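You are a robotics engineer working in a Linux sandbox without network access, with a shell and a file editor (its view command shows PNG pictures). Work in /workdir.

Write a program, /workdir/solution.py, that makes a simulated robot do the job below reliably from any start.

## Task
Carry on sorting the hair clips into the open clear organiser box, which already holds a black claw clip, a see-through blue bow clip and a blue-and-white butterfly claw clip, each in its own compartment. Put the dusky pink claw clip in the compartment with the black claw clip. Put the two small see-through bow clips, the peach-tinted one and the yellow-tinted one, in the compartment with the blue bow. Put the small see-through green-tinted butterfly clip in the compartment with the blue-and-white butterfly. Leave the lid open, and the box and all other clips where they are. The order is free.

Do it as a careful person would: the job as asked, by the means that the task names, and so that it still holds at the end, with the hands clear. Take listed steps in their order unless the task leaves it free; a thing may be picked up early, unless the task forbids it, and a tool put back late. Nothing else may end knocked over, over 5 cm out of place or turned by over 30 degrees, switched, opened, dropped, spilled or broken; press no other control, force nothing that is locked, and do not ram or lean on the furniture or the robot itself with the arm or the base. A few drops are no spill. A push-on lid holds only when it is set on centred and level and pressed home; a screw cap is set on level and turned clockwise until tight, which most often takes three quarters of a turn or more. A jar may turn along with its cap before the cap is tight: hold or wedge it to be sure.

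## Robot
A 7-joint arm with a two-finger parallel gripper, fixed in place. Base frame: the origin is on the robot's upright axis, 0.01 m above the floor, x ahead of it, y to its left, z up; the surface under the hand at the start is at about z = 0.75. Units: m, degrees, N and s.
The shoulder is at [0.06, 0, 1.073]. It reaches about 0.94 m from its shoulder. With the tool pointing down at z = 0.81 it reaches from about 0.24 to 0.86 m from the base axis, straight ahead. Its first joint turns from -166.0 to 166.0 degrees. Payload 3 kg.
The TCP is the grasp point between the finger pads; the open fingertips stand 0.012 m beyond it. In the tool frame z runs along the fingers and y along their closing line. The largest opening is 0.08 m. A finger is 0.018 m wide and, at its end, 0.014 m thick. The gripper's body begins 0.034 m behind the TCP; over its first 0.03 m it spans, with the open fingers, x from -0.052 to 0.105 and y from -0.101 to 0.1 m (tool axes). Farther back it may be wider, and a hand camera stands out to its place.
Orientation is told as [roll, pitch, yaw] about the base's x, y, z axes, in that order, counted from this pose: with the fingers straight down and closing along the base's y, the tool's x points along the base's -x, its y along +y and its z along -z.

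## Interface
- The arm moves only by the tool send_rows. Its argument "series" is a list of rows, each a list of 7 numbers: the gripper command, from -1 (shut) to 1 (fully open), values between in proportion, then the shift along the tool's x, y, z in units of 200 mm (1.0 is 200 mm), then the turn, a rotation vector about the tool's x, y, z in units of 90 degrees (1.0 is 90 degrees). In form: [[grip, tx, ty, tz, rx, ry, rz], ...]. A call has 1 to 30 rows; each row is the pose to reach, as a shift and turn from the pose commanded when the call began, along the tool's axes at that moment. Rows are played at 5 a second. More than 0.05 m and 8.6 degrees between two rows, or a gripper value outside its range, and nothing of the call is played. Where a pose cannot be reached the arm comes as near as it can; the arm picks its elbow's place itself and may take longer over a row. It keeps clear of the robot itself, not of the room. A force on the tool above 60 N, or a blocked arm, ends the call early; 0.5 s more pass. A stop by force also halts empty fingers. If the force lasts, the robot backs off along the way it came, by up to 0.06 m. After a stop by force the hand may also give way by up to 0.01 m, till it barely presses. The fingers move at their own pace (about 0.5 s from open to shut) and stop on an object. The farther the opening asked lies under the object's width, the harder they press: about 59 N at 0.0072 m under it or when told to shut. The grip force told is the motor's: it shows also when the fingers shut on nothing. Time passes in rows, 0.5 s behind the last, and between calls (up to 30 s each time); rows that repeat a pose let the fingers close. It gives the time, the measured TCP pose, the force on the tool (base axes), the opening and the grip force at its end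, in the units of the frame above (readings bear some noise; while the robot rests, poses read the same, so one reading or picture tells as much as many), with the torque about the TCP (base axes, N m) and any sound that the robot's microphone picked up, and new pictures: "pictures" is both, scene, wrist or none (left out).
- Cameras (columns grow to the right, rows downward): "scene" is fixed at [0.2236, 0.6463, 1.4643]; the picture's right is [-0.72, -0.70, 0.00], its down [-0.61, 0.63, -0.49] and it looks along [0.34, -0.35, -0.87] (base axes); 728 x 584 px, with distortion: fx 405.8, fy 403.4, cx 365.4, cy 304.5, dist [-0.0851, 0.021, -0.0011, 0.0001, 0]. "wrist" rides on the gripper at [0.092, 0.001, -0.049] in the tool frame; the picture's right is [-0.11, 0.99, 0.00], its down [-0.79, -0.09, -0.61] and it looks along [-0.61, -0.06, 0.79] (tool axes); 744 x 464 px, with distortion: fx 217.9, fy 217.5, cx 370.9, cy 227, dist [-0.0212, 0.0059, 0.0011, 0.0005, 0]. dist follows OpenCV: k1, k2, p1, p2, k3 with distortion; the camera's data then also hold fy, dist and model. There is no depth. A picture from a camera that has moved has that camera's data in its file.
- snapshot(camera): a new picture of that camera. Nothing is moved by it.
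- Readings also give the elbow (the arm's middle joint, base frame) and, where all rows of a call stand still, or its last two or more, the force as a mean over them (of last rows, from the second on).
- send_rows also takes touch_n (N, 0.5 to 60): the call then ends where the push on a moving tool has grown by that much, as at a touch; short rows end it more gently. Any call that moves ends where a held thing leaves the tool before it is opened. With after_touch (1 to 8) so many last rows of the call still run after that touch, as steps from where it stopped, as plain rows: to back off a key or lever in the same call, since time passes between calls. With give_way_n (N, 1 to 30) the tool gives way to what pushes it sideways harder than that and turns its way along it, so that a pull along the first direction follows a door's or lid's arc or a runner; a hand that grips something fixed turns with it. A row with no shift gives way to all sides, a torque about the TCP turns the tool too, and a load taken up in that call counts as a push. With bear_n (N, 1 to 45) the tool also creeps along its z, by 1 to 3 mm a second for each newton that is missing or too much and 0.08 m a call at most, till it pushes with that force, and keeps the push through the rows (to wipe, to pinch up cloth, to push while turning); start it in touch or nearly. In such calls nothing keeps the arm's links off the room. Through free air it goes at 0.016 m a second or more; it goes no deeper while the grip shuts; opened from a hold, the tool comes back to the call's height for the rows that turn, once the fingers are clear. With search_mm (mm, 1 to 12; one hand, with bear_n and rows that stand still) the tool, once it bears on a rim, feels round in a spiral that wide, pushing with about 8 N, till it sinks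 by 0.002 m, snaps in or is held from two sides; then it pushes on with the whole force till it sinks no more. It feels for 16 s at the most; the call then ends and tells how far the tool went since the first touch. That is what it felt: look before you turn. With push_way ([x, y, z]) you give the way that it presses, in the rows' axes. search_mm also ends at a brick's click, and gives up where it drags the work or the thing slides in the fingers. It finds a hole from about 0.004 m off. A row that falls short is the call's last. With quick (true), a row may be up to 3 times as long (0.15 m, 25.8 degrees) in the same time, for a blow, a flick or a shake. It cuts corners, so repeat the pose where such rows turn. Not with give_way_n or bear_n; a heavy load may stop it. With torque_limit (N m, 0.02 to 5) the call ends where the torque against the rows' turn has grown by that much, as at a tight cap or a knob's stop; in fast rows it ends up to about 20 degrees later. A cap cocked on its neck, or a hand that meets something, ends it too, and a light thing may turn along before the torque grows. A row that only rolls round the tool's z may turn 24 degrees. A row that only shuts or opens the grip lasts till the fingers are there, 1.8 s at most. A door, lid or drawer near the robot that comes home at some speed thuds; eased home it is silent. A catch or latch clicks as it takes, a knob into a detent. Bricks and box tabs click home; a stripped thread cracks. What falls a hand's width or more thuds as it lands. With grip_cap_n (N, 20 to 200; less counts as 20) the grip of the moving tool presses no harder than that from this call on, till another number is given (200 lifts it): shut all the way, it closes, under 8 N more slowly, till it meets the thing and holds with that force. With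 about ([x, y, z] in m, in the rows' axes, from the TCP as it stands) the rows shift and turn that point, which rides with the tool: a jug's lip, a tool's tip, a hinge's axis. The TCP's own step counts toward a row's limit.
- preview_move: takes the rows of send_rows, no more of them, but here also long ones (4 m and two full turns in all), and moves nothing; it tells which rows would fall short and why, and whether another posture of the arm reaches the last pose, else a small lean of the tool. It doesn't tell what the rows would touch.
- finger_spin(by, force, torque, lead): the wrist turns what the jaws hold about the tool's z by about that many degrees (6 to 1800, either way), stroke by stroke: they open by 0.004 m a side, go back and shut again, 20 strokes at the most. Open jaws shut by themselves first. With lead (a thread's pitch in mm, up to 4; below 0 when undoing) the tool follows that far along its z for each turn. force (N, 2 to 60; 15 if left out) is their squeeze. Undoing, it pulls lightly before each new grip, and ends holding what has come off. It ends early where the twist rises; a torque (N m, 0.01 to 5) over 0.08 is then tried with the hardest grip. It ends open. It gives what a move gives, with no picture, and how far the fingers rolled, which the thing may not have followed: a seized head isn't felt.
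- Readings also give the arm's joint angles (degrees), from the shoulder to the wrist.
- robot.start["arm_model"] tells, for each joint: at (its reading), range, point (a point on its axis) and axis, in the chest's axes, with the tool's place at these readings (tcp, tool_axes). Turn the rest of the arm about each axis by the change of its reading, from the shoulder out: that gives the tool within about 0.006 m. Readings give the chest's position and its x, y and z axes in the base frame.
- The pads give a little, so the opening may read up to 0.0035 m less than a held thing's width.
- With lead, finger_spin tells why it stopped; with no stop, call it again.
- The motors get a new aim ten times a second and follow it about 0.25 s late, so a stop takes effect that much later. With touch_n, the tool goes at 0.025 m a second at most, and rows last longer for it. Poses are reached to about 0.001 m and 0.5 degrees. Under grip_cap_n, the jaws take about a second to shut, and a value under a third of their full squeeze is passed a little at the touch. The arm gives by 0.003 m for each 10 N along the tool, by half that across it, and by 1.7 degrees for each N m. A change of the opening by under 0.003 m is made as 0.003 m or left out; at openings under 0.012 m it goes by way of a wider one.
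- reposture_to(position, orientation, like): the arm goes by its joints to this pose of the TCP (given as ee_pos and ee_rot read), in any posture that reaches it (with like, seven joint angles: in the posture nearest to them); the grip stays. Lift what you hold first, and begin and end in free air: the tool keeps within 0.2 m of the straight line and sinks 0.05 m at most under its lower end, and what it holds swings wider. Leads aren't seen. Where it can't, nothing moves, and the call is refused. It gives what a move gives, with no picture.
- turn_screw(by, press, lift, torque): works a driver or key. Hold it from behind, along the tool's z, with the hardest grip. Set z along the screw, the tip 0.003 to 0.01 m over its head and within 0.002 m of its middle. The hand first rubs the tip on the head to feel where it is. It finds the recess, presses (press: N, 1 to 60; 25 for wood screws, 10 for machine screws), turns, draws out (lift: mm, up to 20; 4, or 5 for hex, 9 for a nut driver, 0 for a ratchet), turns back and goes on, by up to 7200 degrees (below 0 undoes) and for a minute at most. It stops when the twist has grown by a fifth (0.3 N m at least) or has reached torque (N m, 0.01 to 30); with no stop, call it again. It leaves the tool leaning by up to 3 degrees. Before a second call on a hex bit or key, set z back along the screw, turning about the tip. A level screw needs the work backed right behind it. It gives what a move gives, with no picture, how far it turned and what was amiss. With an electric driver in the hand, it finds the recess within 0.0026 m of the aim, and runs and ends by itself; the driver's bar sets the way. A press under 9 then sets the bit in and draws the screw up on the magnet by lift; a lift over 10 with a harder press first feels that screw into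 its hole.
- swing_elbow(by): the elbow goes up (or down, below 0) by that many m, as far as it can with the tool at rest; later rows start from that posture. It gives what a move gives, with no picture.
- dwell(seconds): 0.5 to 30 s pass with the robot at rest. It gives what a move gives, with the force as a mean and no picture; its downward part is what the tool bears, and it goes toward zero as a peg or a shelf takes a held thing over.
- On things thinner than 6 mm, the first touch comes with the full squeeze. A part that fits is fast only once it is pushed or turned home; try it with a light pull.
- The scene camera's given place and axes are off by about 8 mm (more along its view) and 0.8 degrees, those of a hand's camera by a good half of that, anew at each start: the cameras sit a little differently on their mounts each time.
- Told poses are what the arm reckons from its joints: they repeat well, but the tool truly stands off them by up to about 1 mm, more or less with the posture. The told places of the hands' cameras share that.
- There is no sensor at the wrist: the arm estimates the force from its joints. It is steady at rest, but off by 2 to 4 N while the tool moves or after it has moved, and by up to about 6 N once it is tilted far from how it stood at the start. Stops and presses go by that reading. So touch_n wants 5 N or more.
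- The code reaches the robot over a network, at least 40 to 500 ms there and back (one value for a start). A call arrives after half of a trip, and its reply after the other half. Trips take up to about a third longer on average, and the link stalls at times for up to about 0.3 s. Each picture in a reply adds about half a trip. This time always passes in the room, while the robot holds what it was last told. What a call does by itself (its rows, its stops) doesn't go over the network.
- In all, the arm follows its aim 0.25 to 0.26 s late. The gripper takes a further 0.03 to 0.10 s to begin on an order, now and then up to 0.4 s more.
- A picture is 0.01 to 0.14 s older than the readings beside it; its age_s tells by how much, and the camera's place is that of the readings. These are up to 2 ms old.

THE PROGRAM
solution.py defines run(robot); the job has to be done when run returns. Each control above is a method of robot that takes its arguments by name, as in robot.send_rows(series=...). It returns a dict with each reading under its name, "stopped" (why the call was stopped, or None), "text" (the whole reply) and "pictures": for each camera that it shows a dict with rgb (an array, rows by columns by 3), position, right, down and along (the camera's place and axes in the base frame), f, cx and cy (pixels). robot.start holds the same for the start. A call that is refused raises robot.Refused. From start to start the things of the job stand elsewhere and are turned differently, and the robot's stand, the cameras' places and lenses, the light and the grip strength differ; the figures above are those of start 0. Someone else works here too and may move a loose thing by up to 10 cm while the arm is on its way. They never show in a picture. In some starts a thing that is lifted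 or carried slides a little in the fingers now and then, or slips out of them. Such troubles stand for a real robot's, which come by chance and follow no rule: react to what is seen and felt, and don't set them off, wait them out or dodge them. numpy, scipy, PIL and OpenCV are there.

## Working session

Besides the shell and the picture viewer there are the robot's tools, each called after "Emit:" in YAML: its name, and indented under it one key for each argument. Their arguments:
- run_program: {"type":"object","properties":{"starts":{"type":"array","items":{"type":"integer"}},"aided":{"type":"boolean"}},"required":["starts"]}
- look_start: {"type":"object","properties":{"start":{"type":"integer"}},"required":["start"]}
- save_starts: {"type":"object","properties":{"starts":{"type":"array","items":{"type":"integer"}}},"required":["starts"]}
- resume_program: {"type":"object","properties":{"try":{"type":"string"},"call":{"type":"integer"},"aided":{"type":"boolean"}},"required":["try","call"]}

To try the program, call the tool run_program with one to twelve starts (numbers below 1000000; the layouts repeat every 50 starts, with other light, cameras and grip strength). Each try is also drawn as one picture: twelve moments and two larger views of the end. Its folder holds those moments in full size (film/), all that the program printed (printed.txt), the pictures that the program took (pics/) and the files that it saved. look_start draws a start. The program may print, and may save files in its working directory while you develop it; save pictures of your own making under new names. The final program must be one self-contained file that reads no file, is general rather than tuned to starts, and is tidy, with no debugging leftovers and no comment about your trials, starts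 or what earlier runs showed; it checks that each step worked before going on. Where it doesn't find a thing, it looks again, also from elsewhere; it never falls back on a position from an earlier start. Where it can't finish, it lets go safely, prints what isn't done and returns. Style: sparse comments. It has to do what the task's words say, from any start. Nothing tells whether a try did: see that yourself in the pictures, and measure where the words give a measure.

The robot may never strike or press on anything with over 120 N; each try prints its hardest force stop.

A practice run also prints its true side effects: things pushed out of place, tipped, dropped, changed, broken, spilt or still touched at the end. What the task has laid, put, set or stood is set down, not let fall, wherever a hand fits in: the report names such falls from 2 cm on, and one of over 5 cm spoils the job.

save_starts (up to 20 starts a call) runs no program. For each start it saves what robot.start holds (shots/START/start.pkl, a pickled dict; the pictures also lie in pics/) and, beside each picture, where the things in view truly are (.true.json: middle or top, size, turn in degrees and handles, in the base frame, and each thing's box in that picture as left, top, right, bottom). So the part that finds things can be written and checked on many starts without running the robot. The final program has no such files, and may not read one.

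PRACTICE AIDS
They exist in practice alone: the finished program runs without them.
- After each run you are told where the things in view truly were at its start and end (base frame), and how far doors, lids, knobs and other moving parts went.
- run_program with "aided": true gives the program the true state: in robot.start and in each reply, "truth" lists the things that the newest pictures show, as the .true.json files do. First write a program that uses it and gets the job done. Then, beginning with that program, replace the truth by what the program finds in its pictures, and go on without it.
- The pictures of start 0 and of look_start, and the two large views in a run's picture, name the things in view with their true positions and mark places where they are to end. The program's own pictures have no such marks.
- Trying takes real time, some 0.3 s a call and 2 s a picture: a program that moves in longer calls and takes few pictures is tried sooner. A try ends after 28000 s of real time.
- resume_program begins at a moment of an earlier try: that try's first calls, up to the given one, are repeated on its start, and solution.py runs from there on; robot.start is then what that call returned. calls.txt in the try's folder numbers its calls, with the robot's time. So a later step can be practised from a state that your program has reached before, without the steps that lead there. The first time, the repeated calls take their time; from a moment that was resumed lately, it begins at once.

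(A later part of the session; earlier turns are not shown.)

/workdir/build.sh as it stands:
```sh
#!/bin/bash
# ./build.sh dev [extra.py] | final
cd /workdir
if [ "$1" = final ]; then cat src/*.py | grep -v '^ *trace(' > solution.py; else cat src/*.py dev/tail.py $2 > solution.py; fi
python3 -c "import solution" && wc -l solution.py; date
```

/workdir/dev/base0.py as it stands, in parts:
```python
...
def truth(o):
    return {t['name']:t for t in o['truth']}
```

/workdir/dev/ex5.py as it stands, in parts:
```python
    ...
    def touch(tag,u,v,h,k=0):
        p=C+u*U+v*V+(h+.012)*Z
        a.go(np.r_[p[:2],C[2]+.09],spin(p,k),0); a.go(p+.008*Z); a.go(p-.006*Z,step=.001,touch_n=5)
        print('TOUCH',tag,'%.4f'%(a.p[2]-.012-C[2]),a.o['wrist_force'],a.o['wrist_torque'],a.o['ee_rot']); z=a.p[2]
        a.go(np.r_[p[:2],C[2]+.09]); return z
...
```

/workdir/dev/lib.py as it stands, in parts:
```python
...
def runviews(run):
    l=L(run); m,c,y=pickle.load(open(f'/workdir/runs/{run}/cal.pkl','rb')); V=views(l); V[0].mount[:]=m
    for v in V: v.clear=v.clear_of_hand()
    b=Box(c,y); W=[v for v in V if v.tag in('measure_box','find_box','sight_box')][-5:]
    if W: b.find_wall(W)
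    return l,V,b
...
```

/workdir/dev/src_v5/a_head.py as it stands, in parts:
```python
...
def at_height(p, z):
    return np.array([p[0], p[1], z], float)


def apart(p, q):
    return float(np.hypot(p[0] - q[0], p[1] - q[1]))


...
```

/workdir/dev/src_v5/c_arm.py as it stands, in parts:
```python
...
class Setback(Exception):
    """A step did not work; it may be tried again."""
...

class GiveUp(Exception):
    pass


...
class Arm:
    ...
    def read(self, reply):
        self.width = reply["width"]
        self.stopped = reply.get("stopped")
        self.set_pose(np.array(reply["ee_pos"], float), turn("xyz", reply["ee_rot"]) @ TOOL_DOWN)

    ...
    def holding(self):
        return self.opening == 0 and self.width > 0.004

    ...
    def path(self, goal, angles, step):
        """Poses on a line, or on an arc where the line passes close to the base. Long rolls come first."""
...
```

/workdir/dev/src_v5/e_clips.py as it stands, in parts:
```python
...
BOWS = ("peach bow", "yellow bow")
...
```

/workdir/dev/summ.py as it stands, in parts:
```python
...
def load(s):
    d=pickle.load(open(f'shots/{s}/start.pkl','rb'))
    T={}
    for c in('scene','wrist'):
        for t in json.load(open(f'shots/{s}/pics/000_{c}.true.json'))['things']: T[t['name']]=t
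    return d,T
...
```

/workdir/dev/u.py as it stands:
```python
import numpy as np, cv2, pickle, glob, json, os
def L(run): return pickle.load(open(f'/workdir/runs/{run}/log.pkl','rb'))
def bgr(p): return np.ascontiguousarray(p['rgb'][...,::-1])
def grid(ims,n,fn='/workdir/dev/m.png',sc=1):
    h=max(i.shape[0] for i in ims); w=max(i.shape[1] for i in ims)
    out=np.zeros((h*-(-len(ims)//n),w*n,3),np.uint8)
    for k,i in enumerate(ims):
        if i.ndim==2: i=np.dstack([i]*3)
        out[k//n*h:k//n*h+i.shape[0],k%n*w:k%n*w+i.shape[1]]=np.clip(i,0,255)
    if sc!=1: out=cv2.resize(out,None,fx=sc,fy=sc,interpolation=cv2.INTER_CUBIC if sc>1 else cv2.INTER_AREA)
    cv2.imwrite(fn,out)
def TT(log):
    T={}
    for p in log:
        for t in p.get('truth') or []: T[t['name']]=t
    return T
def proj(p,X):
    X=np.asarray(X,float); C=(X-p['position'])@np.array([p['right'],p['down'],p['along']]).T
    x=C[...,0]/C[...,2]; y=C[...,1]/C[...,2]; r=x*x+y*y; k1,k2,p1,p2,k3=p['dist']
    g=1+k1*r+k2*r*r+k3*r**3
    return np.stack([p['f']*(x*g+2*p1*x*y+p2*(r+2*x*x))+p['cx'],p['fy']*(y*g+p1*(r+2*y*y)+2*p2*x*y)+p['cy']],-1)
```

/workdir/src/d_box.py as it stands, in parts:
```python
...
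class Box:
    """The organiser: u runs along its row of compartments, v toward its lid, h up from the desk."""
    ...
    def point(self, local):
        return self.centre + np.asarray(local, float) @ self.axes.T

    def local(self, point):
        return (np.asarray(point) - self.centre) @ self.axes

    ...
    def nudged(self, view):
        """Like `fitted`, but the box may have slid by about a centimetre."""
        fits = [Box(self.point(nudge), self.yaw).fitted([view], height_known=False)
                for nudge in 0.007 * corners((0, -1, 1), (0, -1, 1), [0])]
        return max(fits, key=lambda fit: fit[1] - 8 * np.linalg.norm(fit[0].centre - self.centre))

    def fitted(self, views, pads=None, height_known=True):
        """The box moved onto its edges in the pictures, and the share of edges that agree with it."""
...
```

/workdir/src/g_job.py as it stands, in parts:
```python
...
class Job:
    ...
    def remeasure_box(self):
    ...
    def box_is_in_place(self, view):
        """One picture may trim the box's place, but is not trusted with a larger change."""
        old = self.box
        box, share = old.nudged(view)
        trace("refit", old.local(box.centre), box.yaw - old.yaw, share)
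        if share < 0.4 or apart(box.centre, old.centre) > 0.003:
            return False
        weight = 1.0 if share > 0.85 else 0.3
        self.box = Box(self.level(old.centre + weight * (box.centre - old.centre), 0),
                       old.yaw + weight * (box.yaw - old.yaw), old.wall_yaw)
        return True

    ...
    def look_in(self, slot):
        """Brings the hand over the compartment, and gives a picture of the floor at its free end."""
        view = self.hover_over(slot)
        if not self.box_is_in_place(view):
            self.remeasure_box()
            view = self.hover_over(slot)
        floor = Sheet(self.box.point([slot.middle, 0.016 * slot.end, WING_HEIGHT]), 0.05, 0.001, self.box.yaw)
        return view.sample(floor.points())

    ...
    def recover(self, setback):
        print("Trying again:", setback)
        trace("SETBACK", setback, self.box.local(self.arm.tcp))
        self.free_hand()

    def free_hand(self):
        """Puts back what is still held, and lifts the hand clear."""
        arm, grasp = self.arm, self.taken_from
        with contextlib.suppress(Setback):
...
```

View /workdir/runs/039_start36/film.png

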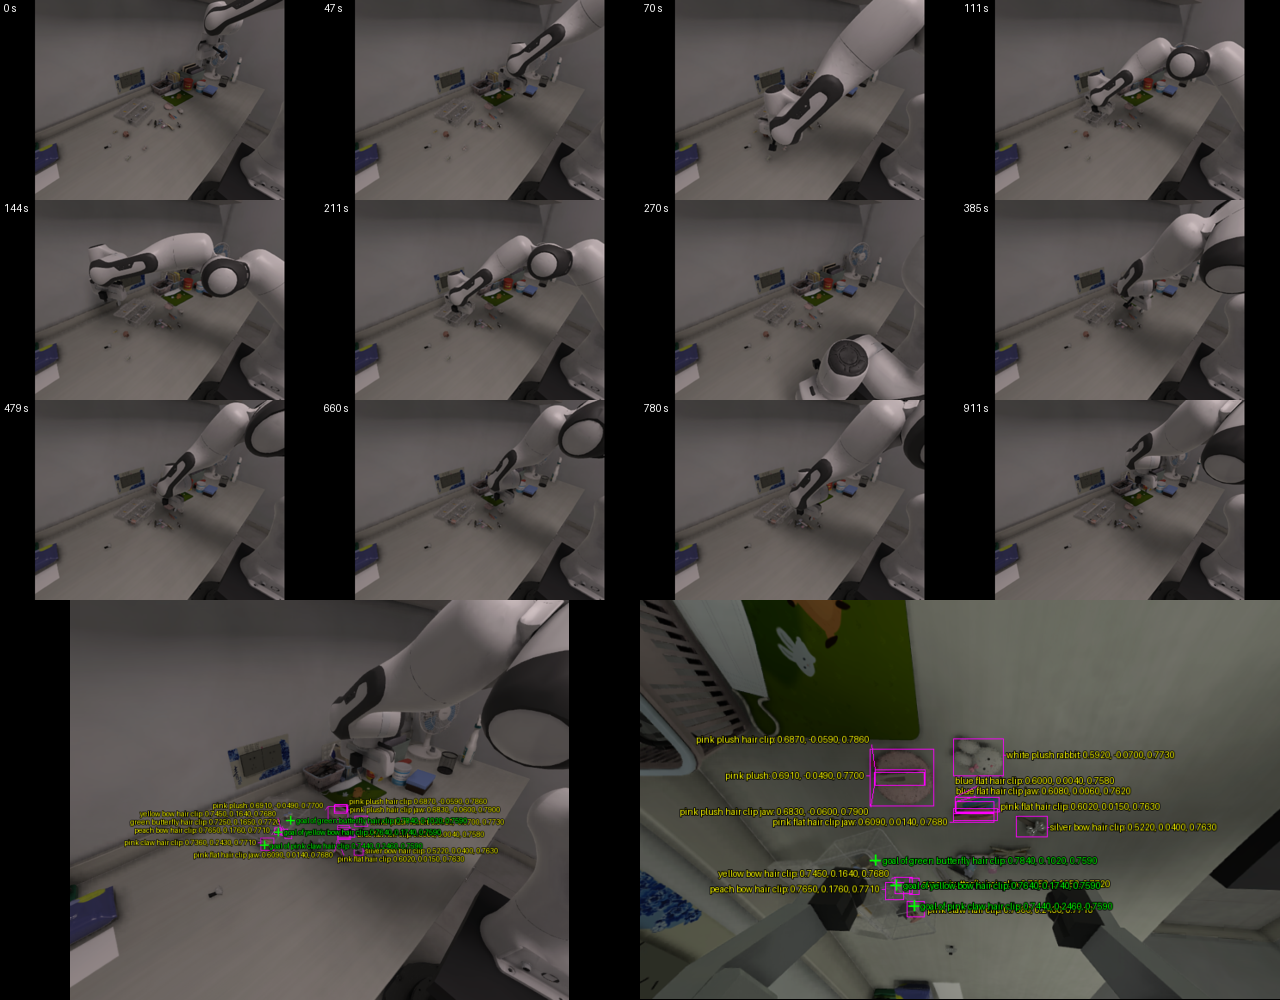

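```bash
cd /workdir && cat > dev/pl.py <<'E'
import sys,json,glob,numpy as np,cv2,re
run=sys.argv[1]; T={int(l.split()[0]):l.split()[1] for l in open(f'/workdir/runs/{run}/calls.txt') if l[0].isdigit()}
if sys.argv[2]=='list':
    for f in sorted(glob.glob(f'/workdir/runs/{run}/pics/*wrist.json')):
        k=int(f.split('/')[-1][:3])
        if int(sys.argv[3])<=k<=int(sys.argv[4]): print(k,T.get(k),np.round(json.load(open(f))['position'],3).tolist(),end=' | ')
else:
    I=[cv2.imread(f'/workdir/runs/{run}/pics/{int(k):03d}_wrist.png') for k in sys.argv[2:]]
    I=[cv2.putText(np.uint8(np.clip(i*(120/np.median(i)),0,255)),k,(5,25),0,.8,(0,0,255),2) for i,k in zip(I,sys.argv[2:])]
    if len(I)%2: I.append(I[0]*0)
    cv2.imwrite('/tmp/a.png',np.vstack([np.hstack(I[k:k+2]) for k in range(0,len(I),2)]))
E
python3 dev/pl.py 039_start36 list 20 210; echo; head -c 600 runs/039_start36/pics/002_wrist.json
```

```text
21 42.5 [0.791, 0.015, 0.878] | 25 50.0 [0.654, -0.005, 0.933] | 27 53.1 [0.618, 0.221, 0.932] | 30 56.1 [0.535, -0.167, 0.993] | 32 58.8 [0.581, 0.055, 0.994] | 35 65.1 [0.532, 0.289, 0.992] | 37 70.3 [0.676, 0.447, 0.994] | 40 74.1 [0.785, 0.234, 0.993] | 42 81.7 [0.61, 0.338, 0.887] | 45 89.7 [0.509, 0.472, 0.887] | 48 95.7 [0.499, 0.384, 0.888] | 50 98.0 [0.587, 0.238, 0.888] | 62 124.3 [0.781, 0.09, 0.878] | 82 167.6 [0.78, 0.09, 0.879] | 85 175.9 [0.798, 0.287, 0.888] | 88 179.8 [0.725, 0.442, 0.887] | 90 188.4 [0.692, 0.487, 1.004] | 93 196.7 [0.812, 0.247, 1.003] | 109 225.9 [0.691, 0.324, 0.888] | 111 232.8 [0.602, 0.468, 0.888] | 123 258.6 [0.777, 0.091, 0.877] | 136 288.4 [0.776, 0.091, 0.878] | 139 297.6 [0.701, 0.573, 0.912] | 142 305.8 [0.578, 0.691, 0.914] | 144 311.9 [0.558, 0.709, 0.998] | 146 314.7 [0.72, 0.553, 0.997] | 148 318.4 [0.699, 0.574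, 0.911] | 151 322.7 [0.578, 0.692, 0.914] | 153 326.7 [0.788, 0.397, 0.898] | 155 328.9 [0.849, 0.239, 0.898] | 158 333.3 [0.32, 0.314, 0.885] | 160 337.0 [0.173, 0.398, 0.887] | 162 341.9 [0.175, 0.328, 0.888] | 164 345.7 [0.312, 0.229, 0.888] | 167 349.0 [0.602, 0.337, 0.887] | 169 352.6 [0.499, 0.472, 0.887] | 179 373.4 [0.791, 0.017, 0.876] | 181 376.9 [0.822, 0.165, 0.947] | 187 391.3 [0.79, 0.017, 0.877] | 192 404.1 [0.683, -0.012, 0.888] | 194 407.4 [0.671, 0.156, 0.888] | 197 411.9 [0.619, 0.221, 0.932] | 199 413.7 [0.654, -0.005, 0.933] | 201 417.6 [0.683, -0.042, 0.972] | 203 421.9 [0.663, 0.186, 0.972] | 205 428.0 [0.498, 0.116, 0.888] | 207 431.1 [0.506, -0.054, 0.888] | 210 435.9 [0.701, 0.041, 0.888] | 
{"position": [0.5766, 0.1426, 1.0471], "right": [-0.3069, 0.9506, -0.0487], "down": [0.7914, 0.2833, 0.5417], "along": [0.5287, 0.1277, -0.8392], "f": 229.5, "cx": 372.3, "cy": 242.0, "fy": 230.1, "dist": [0.022, 0.0068, 0.0013, -0.0001, 0], "model": "radial", "age_s": 0.023}
```

```bash
cd /workdir && sed -n '168,194p' runs/039_start36/calls.txt | tr '\n' ';' && python3 dev/pl.py 039_start36 179 181 187 192
```

```text
168 352.3 s send_rows;169 352.6 s snapshot;170 355.0 s send_rows;171 355.3 s snapshot;172 358.6 s send_rows;173 358.9 s snapshot;174 364.2 s send_rows;175 364.5 s snapshot;176 367.7 s send_rows;177 368.0 s snapshot;178 373.1 s send_rows;179 373.4 s snapshot;180 376.6 s send_rows;181 376.9 s snapshot;182 381.1 s send_rows;183 381.4 s snapshot;184 384.7 s send_rows;185 385.0 s snapshot;186 391.0 s send_rows;187 391.3 s snapshot;188 394.5 s send_rows;189 394.8 s snapshot;190 400.6 s send_rows;191 400.9 s snapshot;192 404.1 s send_rows;193 404.4 s snapshot;194 407.4 s send_rows;
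```

View /tmp/a.png

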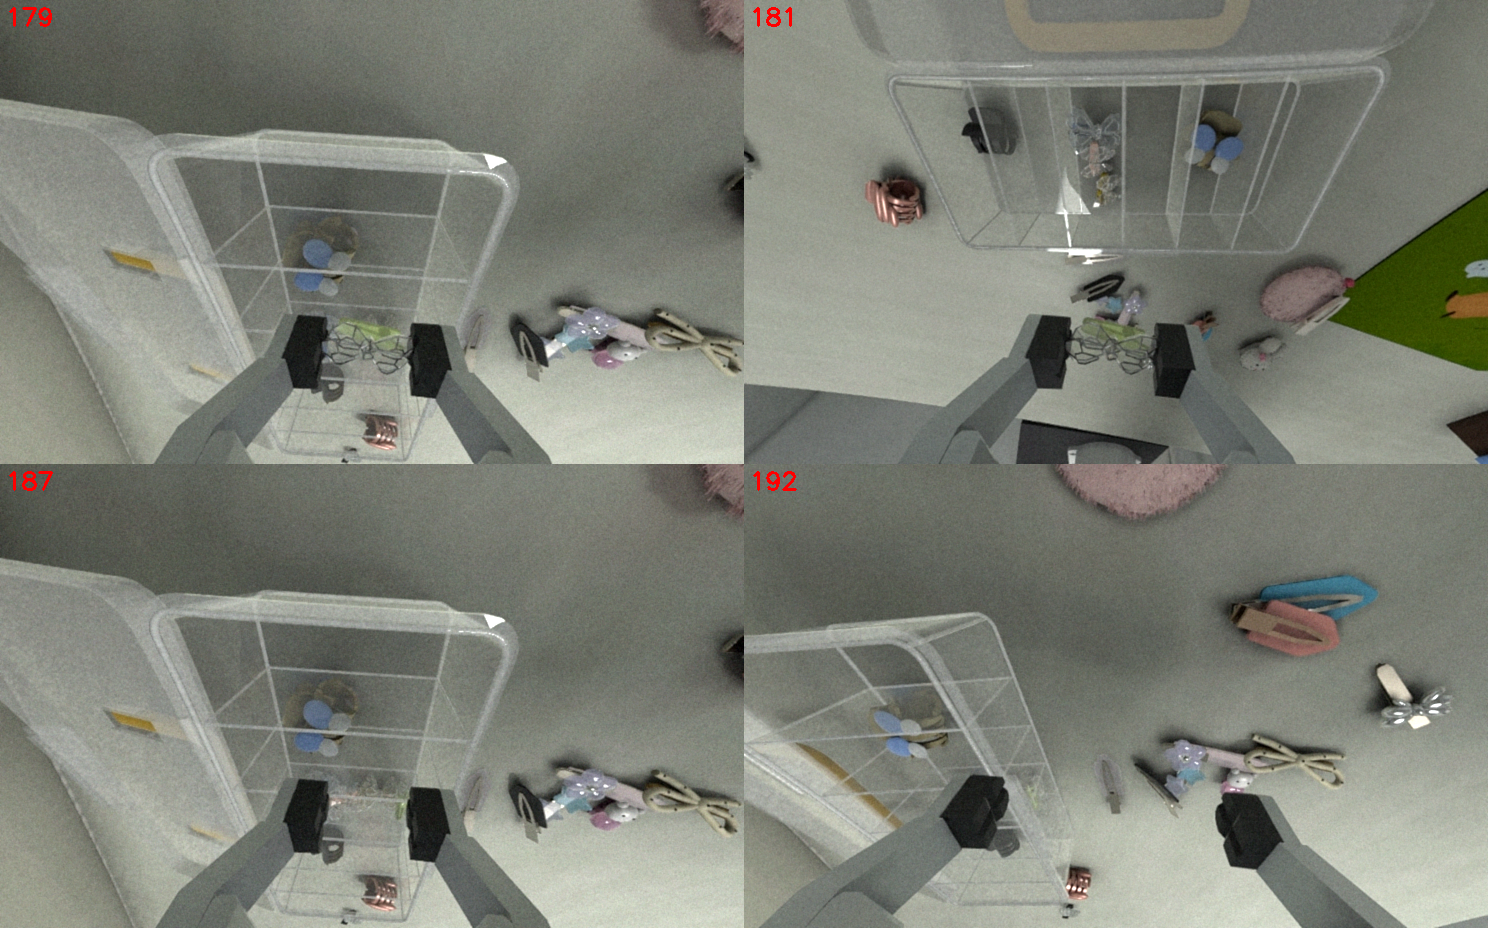

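```bash
cd /workdir; awk '$1>=168 && $1<=194' runs/039_start36/calls.txt | tr '\n' ';'; echo; ls runs/039_start36/pics | grep -E '^1(6[89]|[78][0-9]|9[0-4]).*png' | tr '\n' ' '; echo; grep -h -B1 " remeasure " runs/03[6-8]*/state.txt | grep -v '^--' | cut -c1-90 | head -40
```

```text
168 352.3 s send_rows;169 352.6 s snapshot;170 355.0 s send_rows;171 355.3 s snapshot;172 358.6 s send_rows;173 358.9 s snapshot;174 364.2 s send_rows;175 364.5 s snapshot;176 367.7 s send_rows;177 368.0 s snapshot;178 373.1 s send_rows;179 373.4 s snapshot;180 376.6 s send_rows;181 376.9 s snapshot;182 381.1 s send_rows;183 381.4 s snapshot;184 384.7 s send_rows;185 385.0 s snapshot;186 391.0 s send_rows;187 391.3 s snapshot;188 394.5 s send_rows;189 394.8 s snapshot;190 400.6 s send_rows;191 400.9 s snapshot;192 404.1 s send_rows;193 404.4 s snapshot;194 407.4 s send_rows;
169_wrist.png 179_wrist.png 181_wrist.png 187_wrist.png 192_wrist.png 194_wrist.png 
 260 p44 refit [0.0017 -0.0058 0.0021] -1.629 0.5882
 269 p47 remeasure [-0.0004 0.0003 0.0000] 0.2676 0.8929
```

```bash
cd /workdir && cat > dev/t56.py <<'E'
from lib import *
import lib, multiprocessing as mp
lib.trace=lambda *a,**k:None
def one(run):
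    l,V,box=runviews(run); out=[]
    first=[v for v in V if v.tag=='box_views' or v.tag=='measure_box'][0].truth['clear organiser box']
    for k,v in enumerate(V):
        t=v.truth.get('clear organiser box')
        if v.tag in('hover_over','look_in') and t and len(out)<11:
            true=Box(box.centre+at_height(t['centre']-first['centre'],0),box.yaw+t['yaw']-first['yaw'])
            row=[]
            for d in ((0,0),(0,.006),(0,-.006),(.006,0),(0,.009),(0,-.009),(0,.02),(.0375,0),(.02,.02)):
                old=Box(true.point([*d,0]),true.yaw); b,s=old.fitted([v],height_known=False); row.append((apart(b.centre,old.centre),s))
            b,s=true.nudged(v); row.append((apart(b.centre,true.centre),s))
            out.append((run,k,round(true.local(v.tcp)[0]/.075+1.25),np.array(row)))
    return out
if __name__=='__main__':
    runs=sorted(os.path.basename(d) for d in glob.glob('/workdir/runs/03[67]_*'))
    with mp.Pool(4) as p: R=sum(p.map(one,runs),[])
    pickle.dump(R,open('/tmp/t56.pkl','wb'))
    for c in range(3):
        A=np.array([r[3] for r in R if r[2]==c]); print('slot',c,len(A),'share',np.round(np.percentile(A[:,0,1],[0,5,25,50]),2),'off',np.round(1e3*np.percentile(A[:,0,0],[50,95,100]),1))
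        for least in (.3,.4,.5): print('  pass',least,np.round(((A[...,0]<.003)&(A[...,1]>=least)).mean(0),2))
E
cd dev && OMP_NUM_THREADS=1 timeout 550 python3 t56.py
```

```text
multiprocessing.pool.RemoteTraceback: 
"""
Traceback (most recent call last):
  File "/workdir/dev/t56.py", line 10, in one
    true=Box(box.centre+at_height(t['centre']-first['centre'],0),box.yaw+t['yaw']-first['yaw'])
                                  ~~~~~~~~~~~^~~~~~~~~~~~~~~~
TypeError: unsupported operand type(s) for -: 'list' and 'list'
"""

The above exception was the direct cause of the following exception:

Traceback (most recent call last):
  File "/workdir/dev/t56.py", line 19, in <module>
    with mp.Pool(4) as p: R=sum(p.map(one,runs),[])
                                ~~~~~^^^^^^^^^^
TypeError: unsupported operand type(s) for -: 'list' and 'list'
```

```bash
cd /workdir && grep -c "def trace(" solution.py; sed -i "s/at_height(t\['centre'\]-first\['centre'\],0)/at_height(np.subtract(t['centre'],first['centre']),0)/" dev/t56.py && cd dev && OMP_NUM_THREADS=1 timeout 550 python3 t56.py
```

```text
1
slot 0 59 share [0.35 0.79 0.87 0.94] off [0.8 2.  5.5]
  pass 0.3 [0.97 0.8  0.8  0.51 0.8  0.8  0.69 0.95 0.05 0.95]
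  pass 0.4 [0.95 0.8  0.8  0.24 0.8  0.8  0.69 0.95 0.02 0.95]
  pass 0.5 [0.95 0.8  0.8  0.05 0.8  0.8  0.69 0.75 0.   0.95]
slot 1 93 share [0.38 0.69 0.86 0.9 ] off [0.7 2.  2.7]
  pass 0.3 [1.   0.55 0.63 0.59 0.61 0.63 0.47 0.95 0.09 0.95]
  pass 0.4 [0.99 0.55 0.63 0.58 0.61 0.62 0.46 0.95 0.01 0.95]
  pass 0.5 [0.98 0.54 0.63 0.33 0.6  0.62 0.44 0.95 0.   0.95]
slot 2 66 share [0.33 0.48 0.61 0.69] off [1.4 3.2 7.6]
  pass 0.3 [0.92 0.58 0.58 0.32 0.68 0.58 0.56 0.94 0.05 0.85]
  pass 0.4 [0.89 0.55 0.58 0.29 0.61 0.55 0.52 0.94 0.02 0.85]
  pass 0.5 [0.88 0.38 0.44 0.09 0.44 0.35 0.18 0.86 0.   0.83]
```

Emit:
run_program:
  starts: [36,31]
  aided: true

```text
start 36: the program ran to its end; ended at 351 s after 186 calls; force stops 0; side effects: none; picture: runs/040_start36/film.png
truly, at the start (base frame, m): pink claw hair clip middle [0.685, 0.33, 0.763], turned -19.0 degrees; organiser box first compartment top [0.743, 0.244, 0.759], turned -74.0 degrees; peach bow hair clip middle [0.539, 0.306, 0.763], turned -76.0 degrees; organiser box third compartment top [0.764, 0.172, 0.759], turned -74.0 degrees; green butterfly hair clip middle [0.552, 0.404, 0.763], turned -76.0 degrees; organiser box fifth compartment top [0.784, 0.099, 0.759], turned -74.0 degrees; yellow bow hair clip middle [0.757, 0.368, 0.763], turned 88.0 degrees; white plush rabbit middle [0.592, -0.07, 0.773]; pink plush hair clip jaw middle [0.683, -0.06, 0.79], turned to -0.0 degrees (shut 0.0, open 24.0); pink plush hair clip middle [0.687, -0.059, 0.786], turned -1.0 degrees; pink plush middle [0.691, -0.049, 0.77]; pink flat hair clip jaw middle [0.609, 0.014, 0.768], turned to -0.0 degrees (shut 0.0, open 26.0); blue flat hair clip jaw middle [0.608, 0.006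, 0.762], turned to -0.0 degrees (shut 0.0, open 26.0); blue flat hair clip middle [0.6, 0.004, 0.758], turned -165.0 degrees; pink flat hair clip middle [0.602, 0.015, 0.763], turned 173.0 degrees; cotton bud tub lid middle [0.651, -0.446, 0.842], turned -154.0 degrees
truly, at the end (base frame, m): pink claw hair clip middle [0.736, 0.24, 0.77], turned 17.0 degrees; organiser box first compartment top [0.743, 0.244, 0.759], turned -74.0 degrees; peach bow hair clip middle [0.755, 0.168, 0.766], turned 2.0 degrees; organiser box third compartment top [0.763, 0.172, 0.759], turned -74.0 degrees; green butterfly hair clip middle [0.767, 0.09, 0.772], turned -33.0 degrees; organiser box fifth compartment top [0.784, 0.1, 0.759], turned -74.0 degrees; yellow bow hair clip middle [0.758, 0.17, 0.777], turned -149.0 degrees; pink claw hair clip jaw middle [0.73, 0.242, 0.782], turned to -0.0 degrees (shut 0.0, open 52.0); black claw hair clip jaw middle [0.768, 0.251, 0.774], turned to -0.0 degrees (shut 0.0, open 52.0); black claw hair clip middle [0.766, 0.25, 0.765], turned -79.0 degrees; blue bow hair clip middle [0.781, 0.178, 0.772], turned -80.0 degrees; clear organiser box middle [0.765, 0.153, 0.784], turned -74.0 degrees; blue bow hair clip jaw middle [0.782, 0.181, 0.767], turned to -0.0 degrees (shut 0.0, open 24.0); yellow box handle middle [0.845, 0.176, 0.788], turned to 0.4 degrees (shut 0.0, open 90.0); frosted flat hair clip jaw middle [0.668, 0.161, 0.762], turned to -0.0 degrees (shut 0.0, open 26.0); organiser box lid middle [0.869, 0.182, 0.788], turned to 194.0 degrees (shut 0.0, open 194.0)
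truly, parts that move: pink plush hair clip jaw turns from 0 (shut) to 24 (open) degrees: -0 at the start, -0 to -0 on the way, -0 at the end; pink flat hair clip jaw turns from 0 (shut) to 26 (open) degrees: -0 at the start, -0 to -0 on the way, -0 at the end; blue flat hair clip jaw turns from 0 (shut) to 26 (open) degrees: -0 at the start, -0 to -0 on the way, -0 at the end; black flat hair clip jaw turns from 0 (shut) to 26 (open) degrees: -0 at the start, -0 to -0 on the way, -0 at the end; frosted flat hair clip jaw turns from 0 (shut) to 26 (open) degrees: -0 at the start, -0 to -0 on the way, -0 at the end; blue star hair clip jaw turns from 0 (shut) to 24 (open) degrees: -0 at the start, -0 to -0 on the way, -0 at the end; blue butterfly claw hair clip jaw turns from 0 (shut) to 52 (open) degrees: -0 at the start, -0 to -0 on the way, -0 at the end; yellow box handle turns from 0 (shut) to 90 (open) degrees: 0.3 at the start, 0.3 to 0.4 on the way, 0.4 at the end

start 31: the program ran to its end; ended at 304 s after 184 calls; force stops 0; side effects: none; picture: runs/040_start31/film.png
truly, at the start (base frame, m): pink claw hair clip middle [0.704, 0.356, 0.767], turned -31.0 degrees; organiser box first compartment top [0.799, 0.25, 0.764], turned -102.0 degrees; peach bow hair clip middle [0.547, 0.307, 0.767], turned -123.0 degrees; organiser box third compartment top [0.783, 0.177, 0.764], turned -102.0 degrees; green butterfly hair clip middle [0.611, 0.488, 0.767], turned 11.0 degrees; organiser box fifth compartment top [0.767, 0.104, 0.764], turned -102.0 degrees; yellow bow hair clip middle [0.618, 0.248, 0.767], turned 68.0 degrees; silver bow hair clip middle [0.527, 0.084, 0.768], turned 16.0 degrees; pink bear hair clip middle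 [0.598, 0.131, 0.768], turned -87.0 degrees; cream spotted bow hair clip middle [0.571, 0.102, 0.77], turned 0.0 degrees; silver bow hair clip jaw middle [0.524, 0.083, 0.761], turned to -0.0 degrees (shut 0.0, open 24.0); cream spotted bow hair clip jaw middle [0.568, 0.103, 0.764], turned to -0.0 degrees (shut 0.0, open 24.0); black flat hair clip jaw middle [0.639, 0.157, 0.777], turned to -0.0 degrees (shut 0.0, open 26.0); black flat hair clip middle [0.645, 0.152, 0.772], turned -36.0 degrees; blue star hair clip middle [0.633, 0.139, 0.767], turned -98.0 degrees; clear shell hair clip middle [0.644, 0.43, 0.767], turned -144.0 degrees
truly, at the end (base frame, m): pink claw hair clip middle [0.792, 0.25, 0.77], turned -17.0 degrees; organiser box first compartment top [0.799, 0.25, 0.764], turned -102.0 degrees; peach bow hair clip middle [0.773, 0.18, 0.77], turned -162.0 degrees; organiser box third compartment top [0.783, 0.177, 0.764], turned -102.0 degrees; green butterfly hair clip middle [0.752, 0.109, 0.77], turned 175.0 degrees; organiser box fifth compartment top [0.767, 0.104, 0.764], turned -102.0 degrees; yellow bow hair clip middle [0.775, 0.176, 0.781], turned -23.0 degrees; pink claw hair clip jaw middle [0.792, 0.252, 0.783], turned to -0.0 degrees (shut 0.0, open 52.0); black claw hair clip jaw middle [0.827, 0.244, 0.778], turned to -0.0 degrees (shut 0.0, open 52.0); black claw hair clip middle [0.825, 0.244, 0.769], turned -103.0 degrees; blue bow hair clip middle [0.801, 0.174, 0.776], turned -109.0 degrees; clear organiser box middle [0.776, 0.159, 0.788], turned -102.0 degrees; yellow box handle middle [0.857, 0.142, 0.792], turned to 0.4 degrees (shut 0.0, open 90.0); organiser box lid middle [0.881, 0.136, 0.792], turned to 194.0 degrees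 (shut 0.0, open 194.0); blue butterfly claw hair clip jaw middle [0.781, 0.1, 0.787], turned to -0.0 degrees (shut 0.0, open 52.0); blue butterfly claw hair clip middle [0.781, 0.099, 0.773], turned -122.0 degrees
truly, parts that move: silver bow hair clip jaw turns from 0 (shut) to 24 (open) degrees: -0 at the start, -0 to -0 on the way, -0 at the end; cream spotted bow hair clip jaw turns from 0 (shut) to 24 (open) degrees: -0 at the start, -0 to -0 on the way, -0 at the end; black flat hair clip jaw turns from 0 (shut) to 26 (open) degrees: -0 at the start, -0 to -0 on the way, -0 at the end; frosted flat hair clip jaw turns from 0 (shut) to 26 (open) degrees: -0 at the start, -0 to -0 on the way, -0 at the end; long pale pink hair clip jaw turns from 0 (shut) to 24 (open) degrees: -0 at the start, -0 to -0 on the way, -0 at the end; blue butterfly claw hair clip jaw turns from 0 (shut) to 52 (open) degrees: -0 at the start, -0 to -0 on the way, -0 at the end; yellow box handle turns from 0 (shut) to 90 (open) degrees: 0.3 at the start, 0.3 to 0.4 on the way, 0.4 at the end; organiser box lid turns from 0 (shut) to 194 (open) degrees: 194 at the start, 194 to 194 on the way, 194 at the end
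Trying again: the clip has slipped out
```

```bash
cd /workdir; python3 dev/pl.py 039_start31 list 20 270 | sed 's/, / /g'
```

```text
21 37.7 [0.741 0.012 0.883] | 24 41.9 [0.683 0.062 0.939] | 27 46.8 [0.599 0.292 0.939] | 29 48.8 [0.544 -0.177 1.0] | 32 51.1 [0.592 0.051 0.998] | 34 53.4 [0.546 0.29 0.998] | 36 56.3 [0.689 0.448 0.998] | 39 67.5 [0.798 0.232 1.0] | 41 71.5 [0.609 0.237 0.894] | 44 76.0 [0.499 0.388 0.894] | 56 96.3 [0.767 0.084 0.883] | 70 125.2 [0.769 0.085 0.883] | 74 131.8 [0.68 0.416 0.892] | 76 136.5 [0.546 0.548 0.893] | 88 158.1 [0.742 0.014 0.883] | 101 181.6 [0.742 0.014 0.883] | 105 186.2 [0.661 0.16 0.894] | 107 187.6 [0.575 0.326 0.893] | 119 211.0 [0.682 0.146 0.893] | 121 214.7 [0.6 0.314 0.894] | 124 216.9 [0.599 0.292 0.938] | 126 219.8 [0.683 0.06 0.939] | 128 224.7 [0.689 0.117 0.978] | 130 228.0 [0.584 0.339 0.978] | 132 229.8 [0.542 0.286 0.895] | 135 238.5 [0.622 0.116 0.893] | 137 243.9 [0.612 0.176 0.904] | 139 249.3 [0.576 0.232 0.903] | 151 276.9 [0.711 0.113 0.894] | 153 283.3 [0.641 0.286 0.893] | 156 288.1 [0.664 0.202 0.904] | 158 289.5 [0.695 0.143 0.903] | 160 295.2 [0.71 0.03 1.008] | 162 297.7 [0.619 0.303 1.007] | 178 319.6 [0.652 0.148 0.892] | 180 323.1 [0.567 0.314 0.893] | 190 339.2 [0.764 0.085 0.883] | 202 354.3 [0.766 0.085 0.884] | 205 357.5 [0.756 0.285 0.894] | 208 362.4 [0.653 0.44 0.894] | 210 364.7 [0.688 0.386 0.904] | 212 369.3 [0.733 0.336 0.904] | 222 389.9 [0.756 0.278 0.894] | 224 392.7 [0.654 0.435 0.894] | 226 393.8 [0.597 0.292 0.938] | 228 397.3 [0.684 0.06 0.939] | 230 400.1 [0.767 0.25 0.978] | 232 406.0 [0.636 0.458 0.978] | 235 410.0 [0.754 0.431 0.901] | 237 411.5 [0.846 0.27 0.902] | 239 414.4 [0.825 0.328 0.912] | 241 415.5 [0.781 0.383 0.911] | 243 418.6 [0.724 0.476 1.017] | 245 421.3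 [0.862 0.223 1.02] | 260 453.5 [0.772 0.334 0.894] | 262 455.6 [0.663 0.484 0.894] | 264 458.2 [0.701 0.438 0.903] | 266 None [0.748 0.389 0.904] | 
```

```bash
cd /workdir && python3 dev/pl.py 039_start31 24 126 135 137 151 160
```

```text
(no output)
```

View /tmp/a.png

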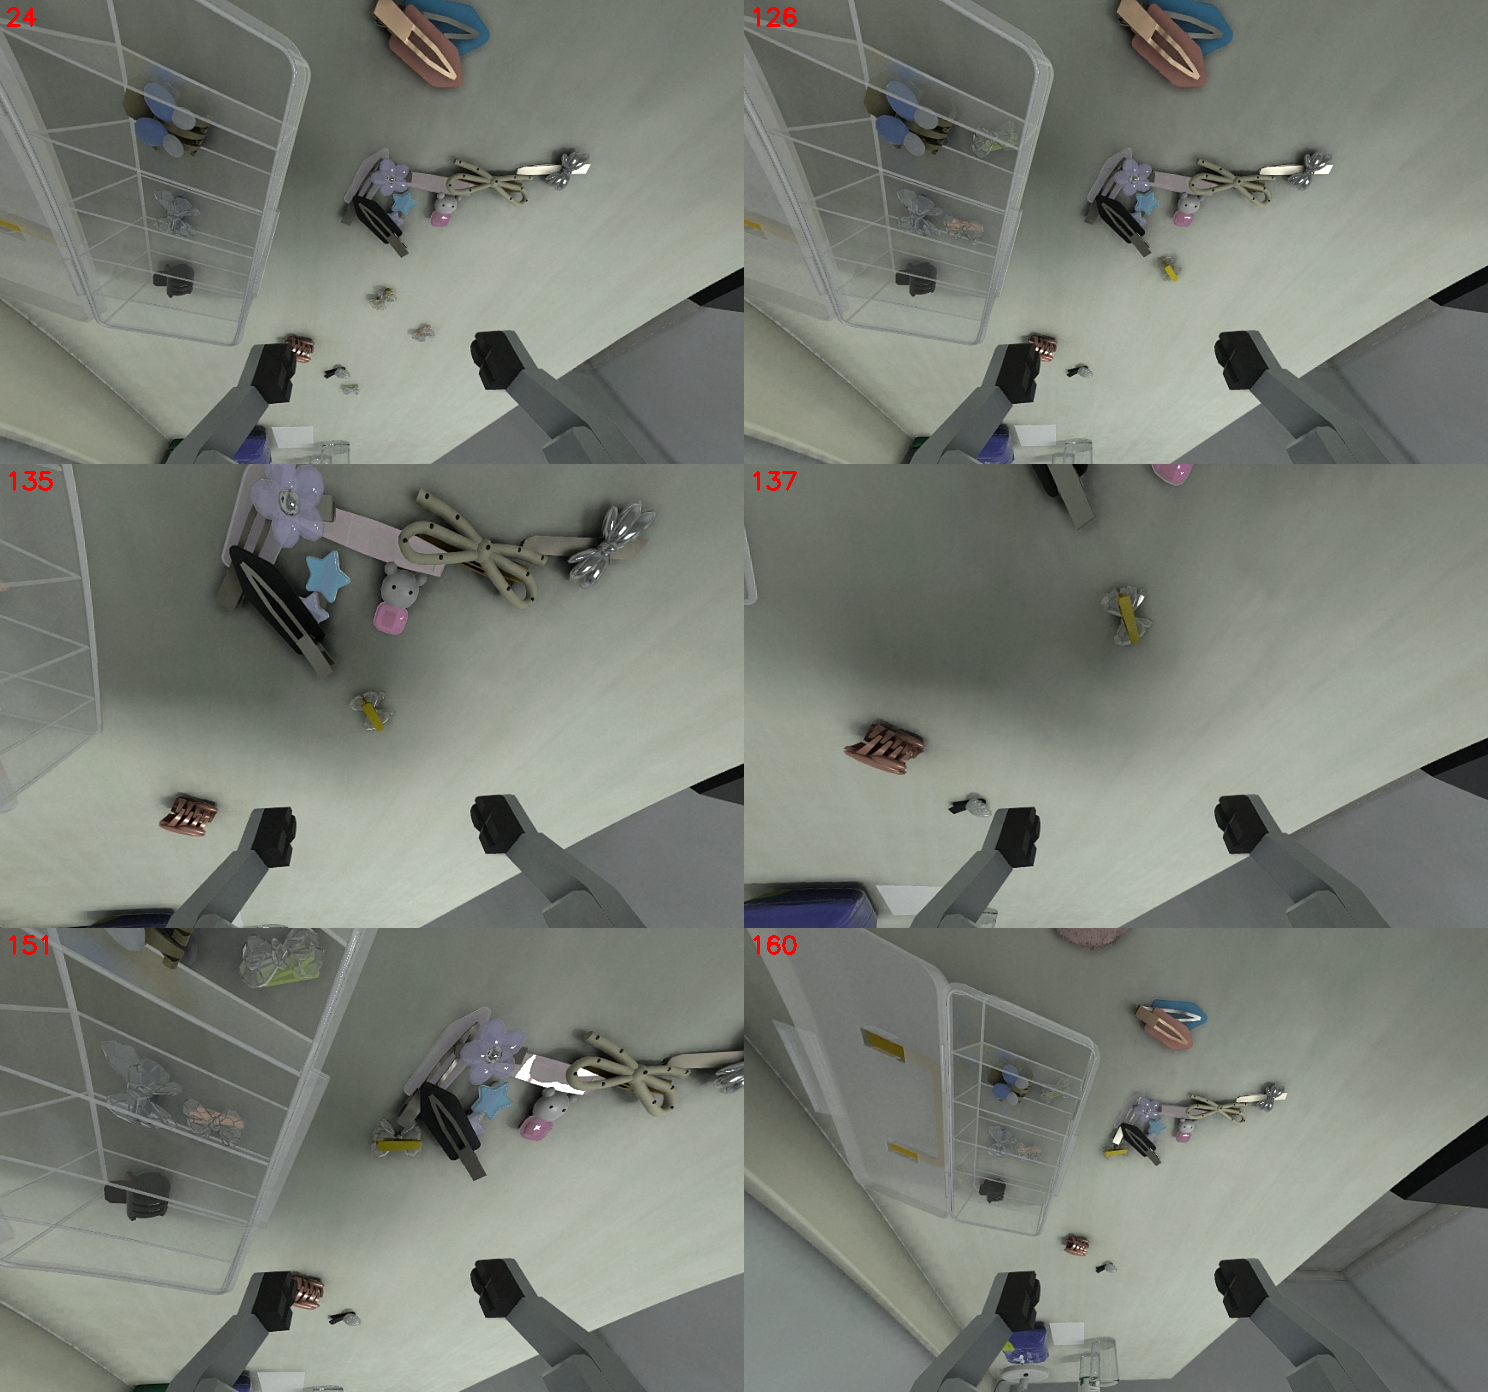

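```bash
cd /workdir && python3 dev/pl.py 039_start31 158 178 202 228
```

```text
(no output)
```

View /tmp/a.png

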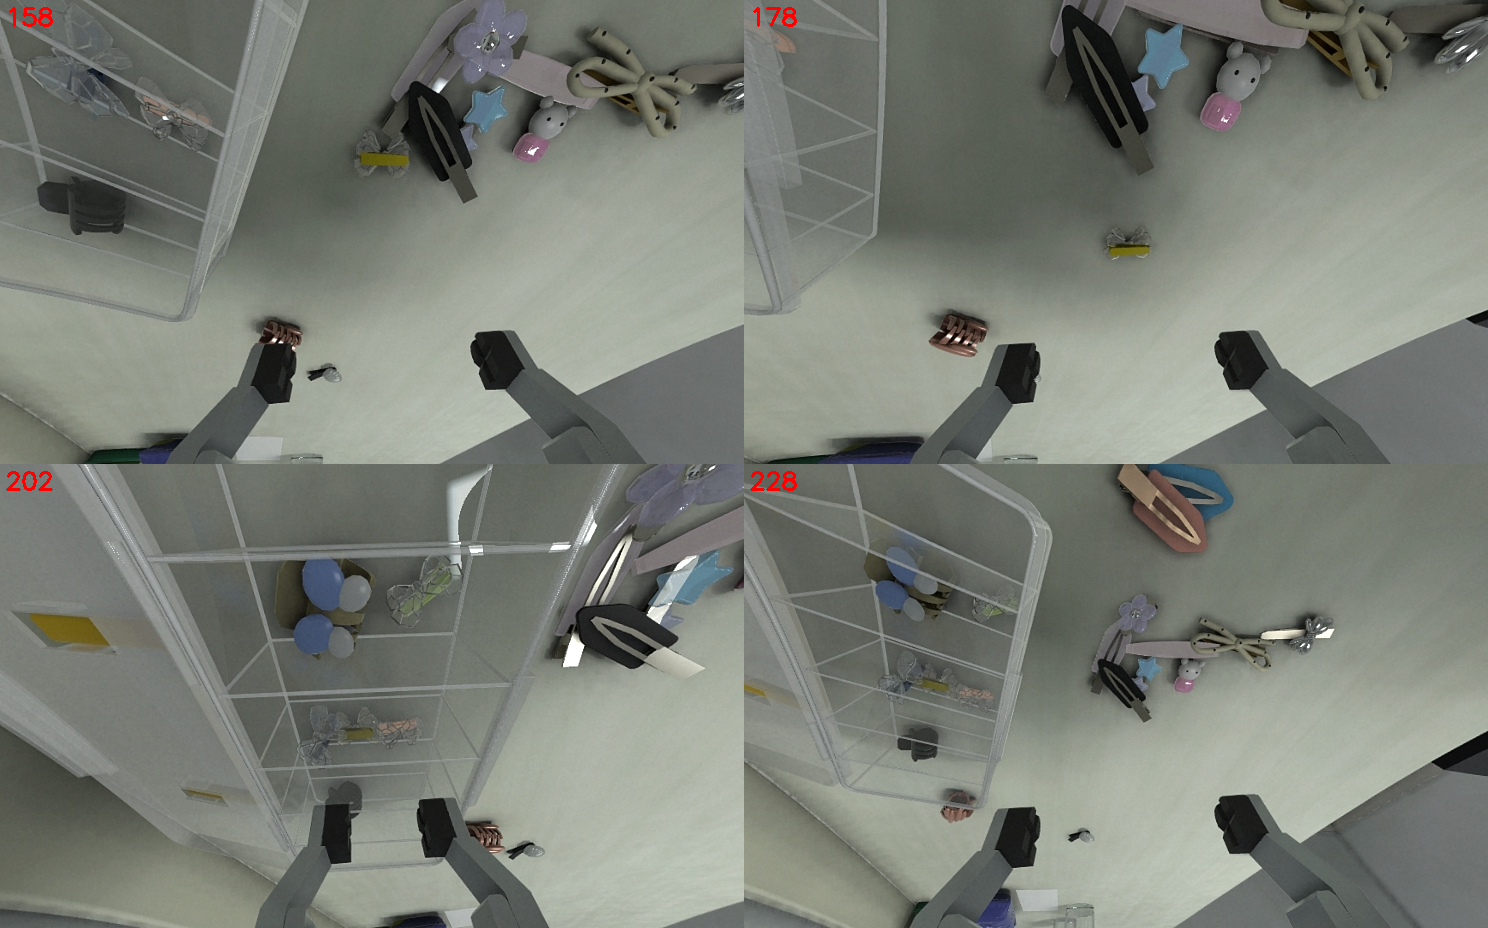

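```bash
cd /workdir
cat runs/03[5-8]*/state.txt runs/040*/state.txt | grep " refit " | tr -d '[]' | awk '{d=sqrt($4*$4+$5*$5); n++; if ($8<0.5 || d>0.003) printf "%.0fmm/%.2f ", d*1000, $8} END{print "\n" n}'
python3 - <<'E'
def sub(f,a,b):
    s=open(f).read(); assert s.count(a)==1,(f,a,s.count(a)); open(f,'w').write(s.replace(a,b))
sub('src/c_arm.py','''class GiveUp(Exception):''','''class BoxAmiss(Setback):
    """The box has to be measured again, once the hand is empty."""


class GiveUp(Exception):''')
g='src/g_job.py'
sub(g,'''        """One picture may trim the box's place, but is not trusted with a larger change."""
''','''        """One picture may trim the box's place. With a clip in hand, a rough fit will do: it is lowered by touch."""
''')
sub(g,'''        if share < 0.4 or apart(box.centre, old.centre) > 0.003:
            return False
''','''        shift = apart(box.centre, old.centre)
        if share < 0.4 or shift > 0.003:
            return self.arm.holding() and share > 0.25 and shift < 0.012
''')
sub(g,'''        if not self.box_is_in_place(view):
            self.remeasure_box()
''','''        if not self.box_is_in_place(view):
            if self.arm.holding():
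                raise BoxAmiss("the box seems to have moved")
            self.remeasure_box()
''')
sub(g,'''        self.remeasure_box()
        raise Setback("the clip does not go in")
''','''        raise BoxAmiss("the clip does not go in")
''')
sub(g,'''        self.free_hand()

    def free_hand''','''        self.free_hand()
        if isinstance(setback, BoxAmiss):
            self.remeasure_box()

    def free_hand''')
E
grep -n -A12 "def free_hand" src/g_job.py; grep -n -A12 "def carry" src/g_job.py
```

```text
7mm/0.87 6mm/0.72 4mm/0.60 4mm/0.94 8mm/0.71 9mm/0.72 10mm/0.88 5mm/0.83 3mm/0.71 9mm/0.75 4mm/0.76 3mm/0.59 10mm/0.80 5mm/0.89 6mm/0.72 3mm/0.80 3mm/0.80 6mm/0.59 6mm/0.72 4mm/0.67 
409
377:    def free_hand(self):
378-        """Puts back what is still held, and lifts the hand clear."""
379-        arm, grasp = self.arm, self.taken_from
380-        with contextlib.suppress(Setback):
381-            if arm.holding():
382-                arm.rise(self.box.centre[2] + HOVER + 0.005)
383-                self.carry(grasp.tcp + CARRY * UP, grasp.angles)
384-                self.set_down(grasp.tcp, grasp.angles)
385-        with contextlib.suppress(Setback):
386-            self.lift_clear()
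387-
388-    def urgency(self, lead):
389-        """A bow goes in first, while the hand can reach deepest into its compartment."""
172:    def carry(self, goal, angles):
173-        """Keeps low and passes in front of the box, so that nothing can fall into a wrong compartment."""
174-        arm = self.arm
175-        for place, spin in ((arm.tcp, arm.angles[0]), (goal, angles[0])):
176-            u, v, h = self.box.local(place)
177-            if v > FRONT + 0.005:
178-                corner = self.box.point([1.1 * u, FRONT, h])
179-                arm.move(corner, upright(corner, spin), step=0.03)
180-        arm.move(goal, angles, step=0.03)
181-        self.check_hold()
182-
183-    def lift_clear(self):
184-        self.arm.rise(self.box.centre[2] + HOVER + min(headroom(self.arm.angles), 0.03))
```

```bash
cd /workdir && python3 - <<'E'
import pickle,numpy as np
R=pickle.load(open('/tmp/t56.pkl','rb'))
print([(r[0][4:],r[2],round(1e3*float(r[3][-1,0]),1),round(float(r[3][-1,1]),2)) for r in R if r[3][-1,0]>.003])
E
cat > dev/ex17.py <<'E'

_li=Job.lower_into; _forced=set()
def _li2(s,slot,d):
    kind=s.in_hand if s.in_hand not in BOWS else 'bow'
    if kind not in _forced:
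        _forced.add(kind); raise BoxAmiss('forced')
    _li(s,slot,d)
Job.lower_into=_li2
E
./build.sh dev dev/ex17.py
```

```text
[('start213', 0, 9.9, 0.87), ('start213', 1, 9.6, 1.0), ('start213', 2, 16.8, 0.87), ('start213', 1, 9.9, 0.94), ('start213', 1, 9.7, 1.0), ('start213', 0, 9.7, 0.87), ('start213', 2, 16.0, 0.75), ('start213', 1, 9.8, 0.94), ('start213', 1, 9.8, 1.0), ('start213', 0, 9.6, 0.8), ('start213', 2, 11.4, 0.76), ('start227', 2, 3.2, 0.67), ('start227', 2, 3.0, 0.76), ('start228', 2, 3.1, 0.71), ('start219', 2, 6.0, 0.62), ('start251', 2, 3.2, 0.8), ('start257', 2, 5.8, 0.69), ('start257', 2, 5.9, 0.59)]
1326 solution.py
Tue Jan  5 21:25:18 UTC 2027
```

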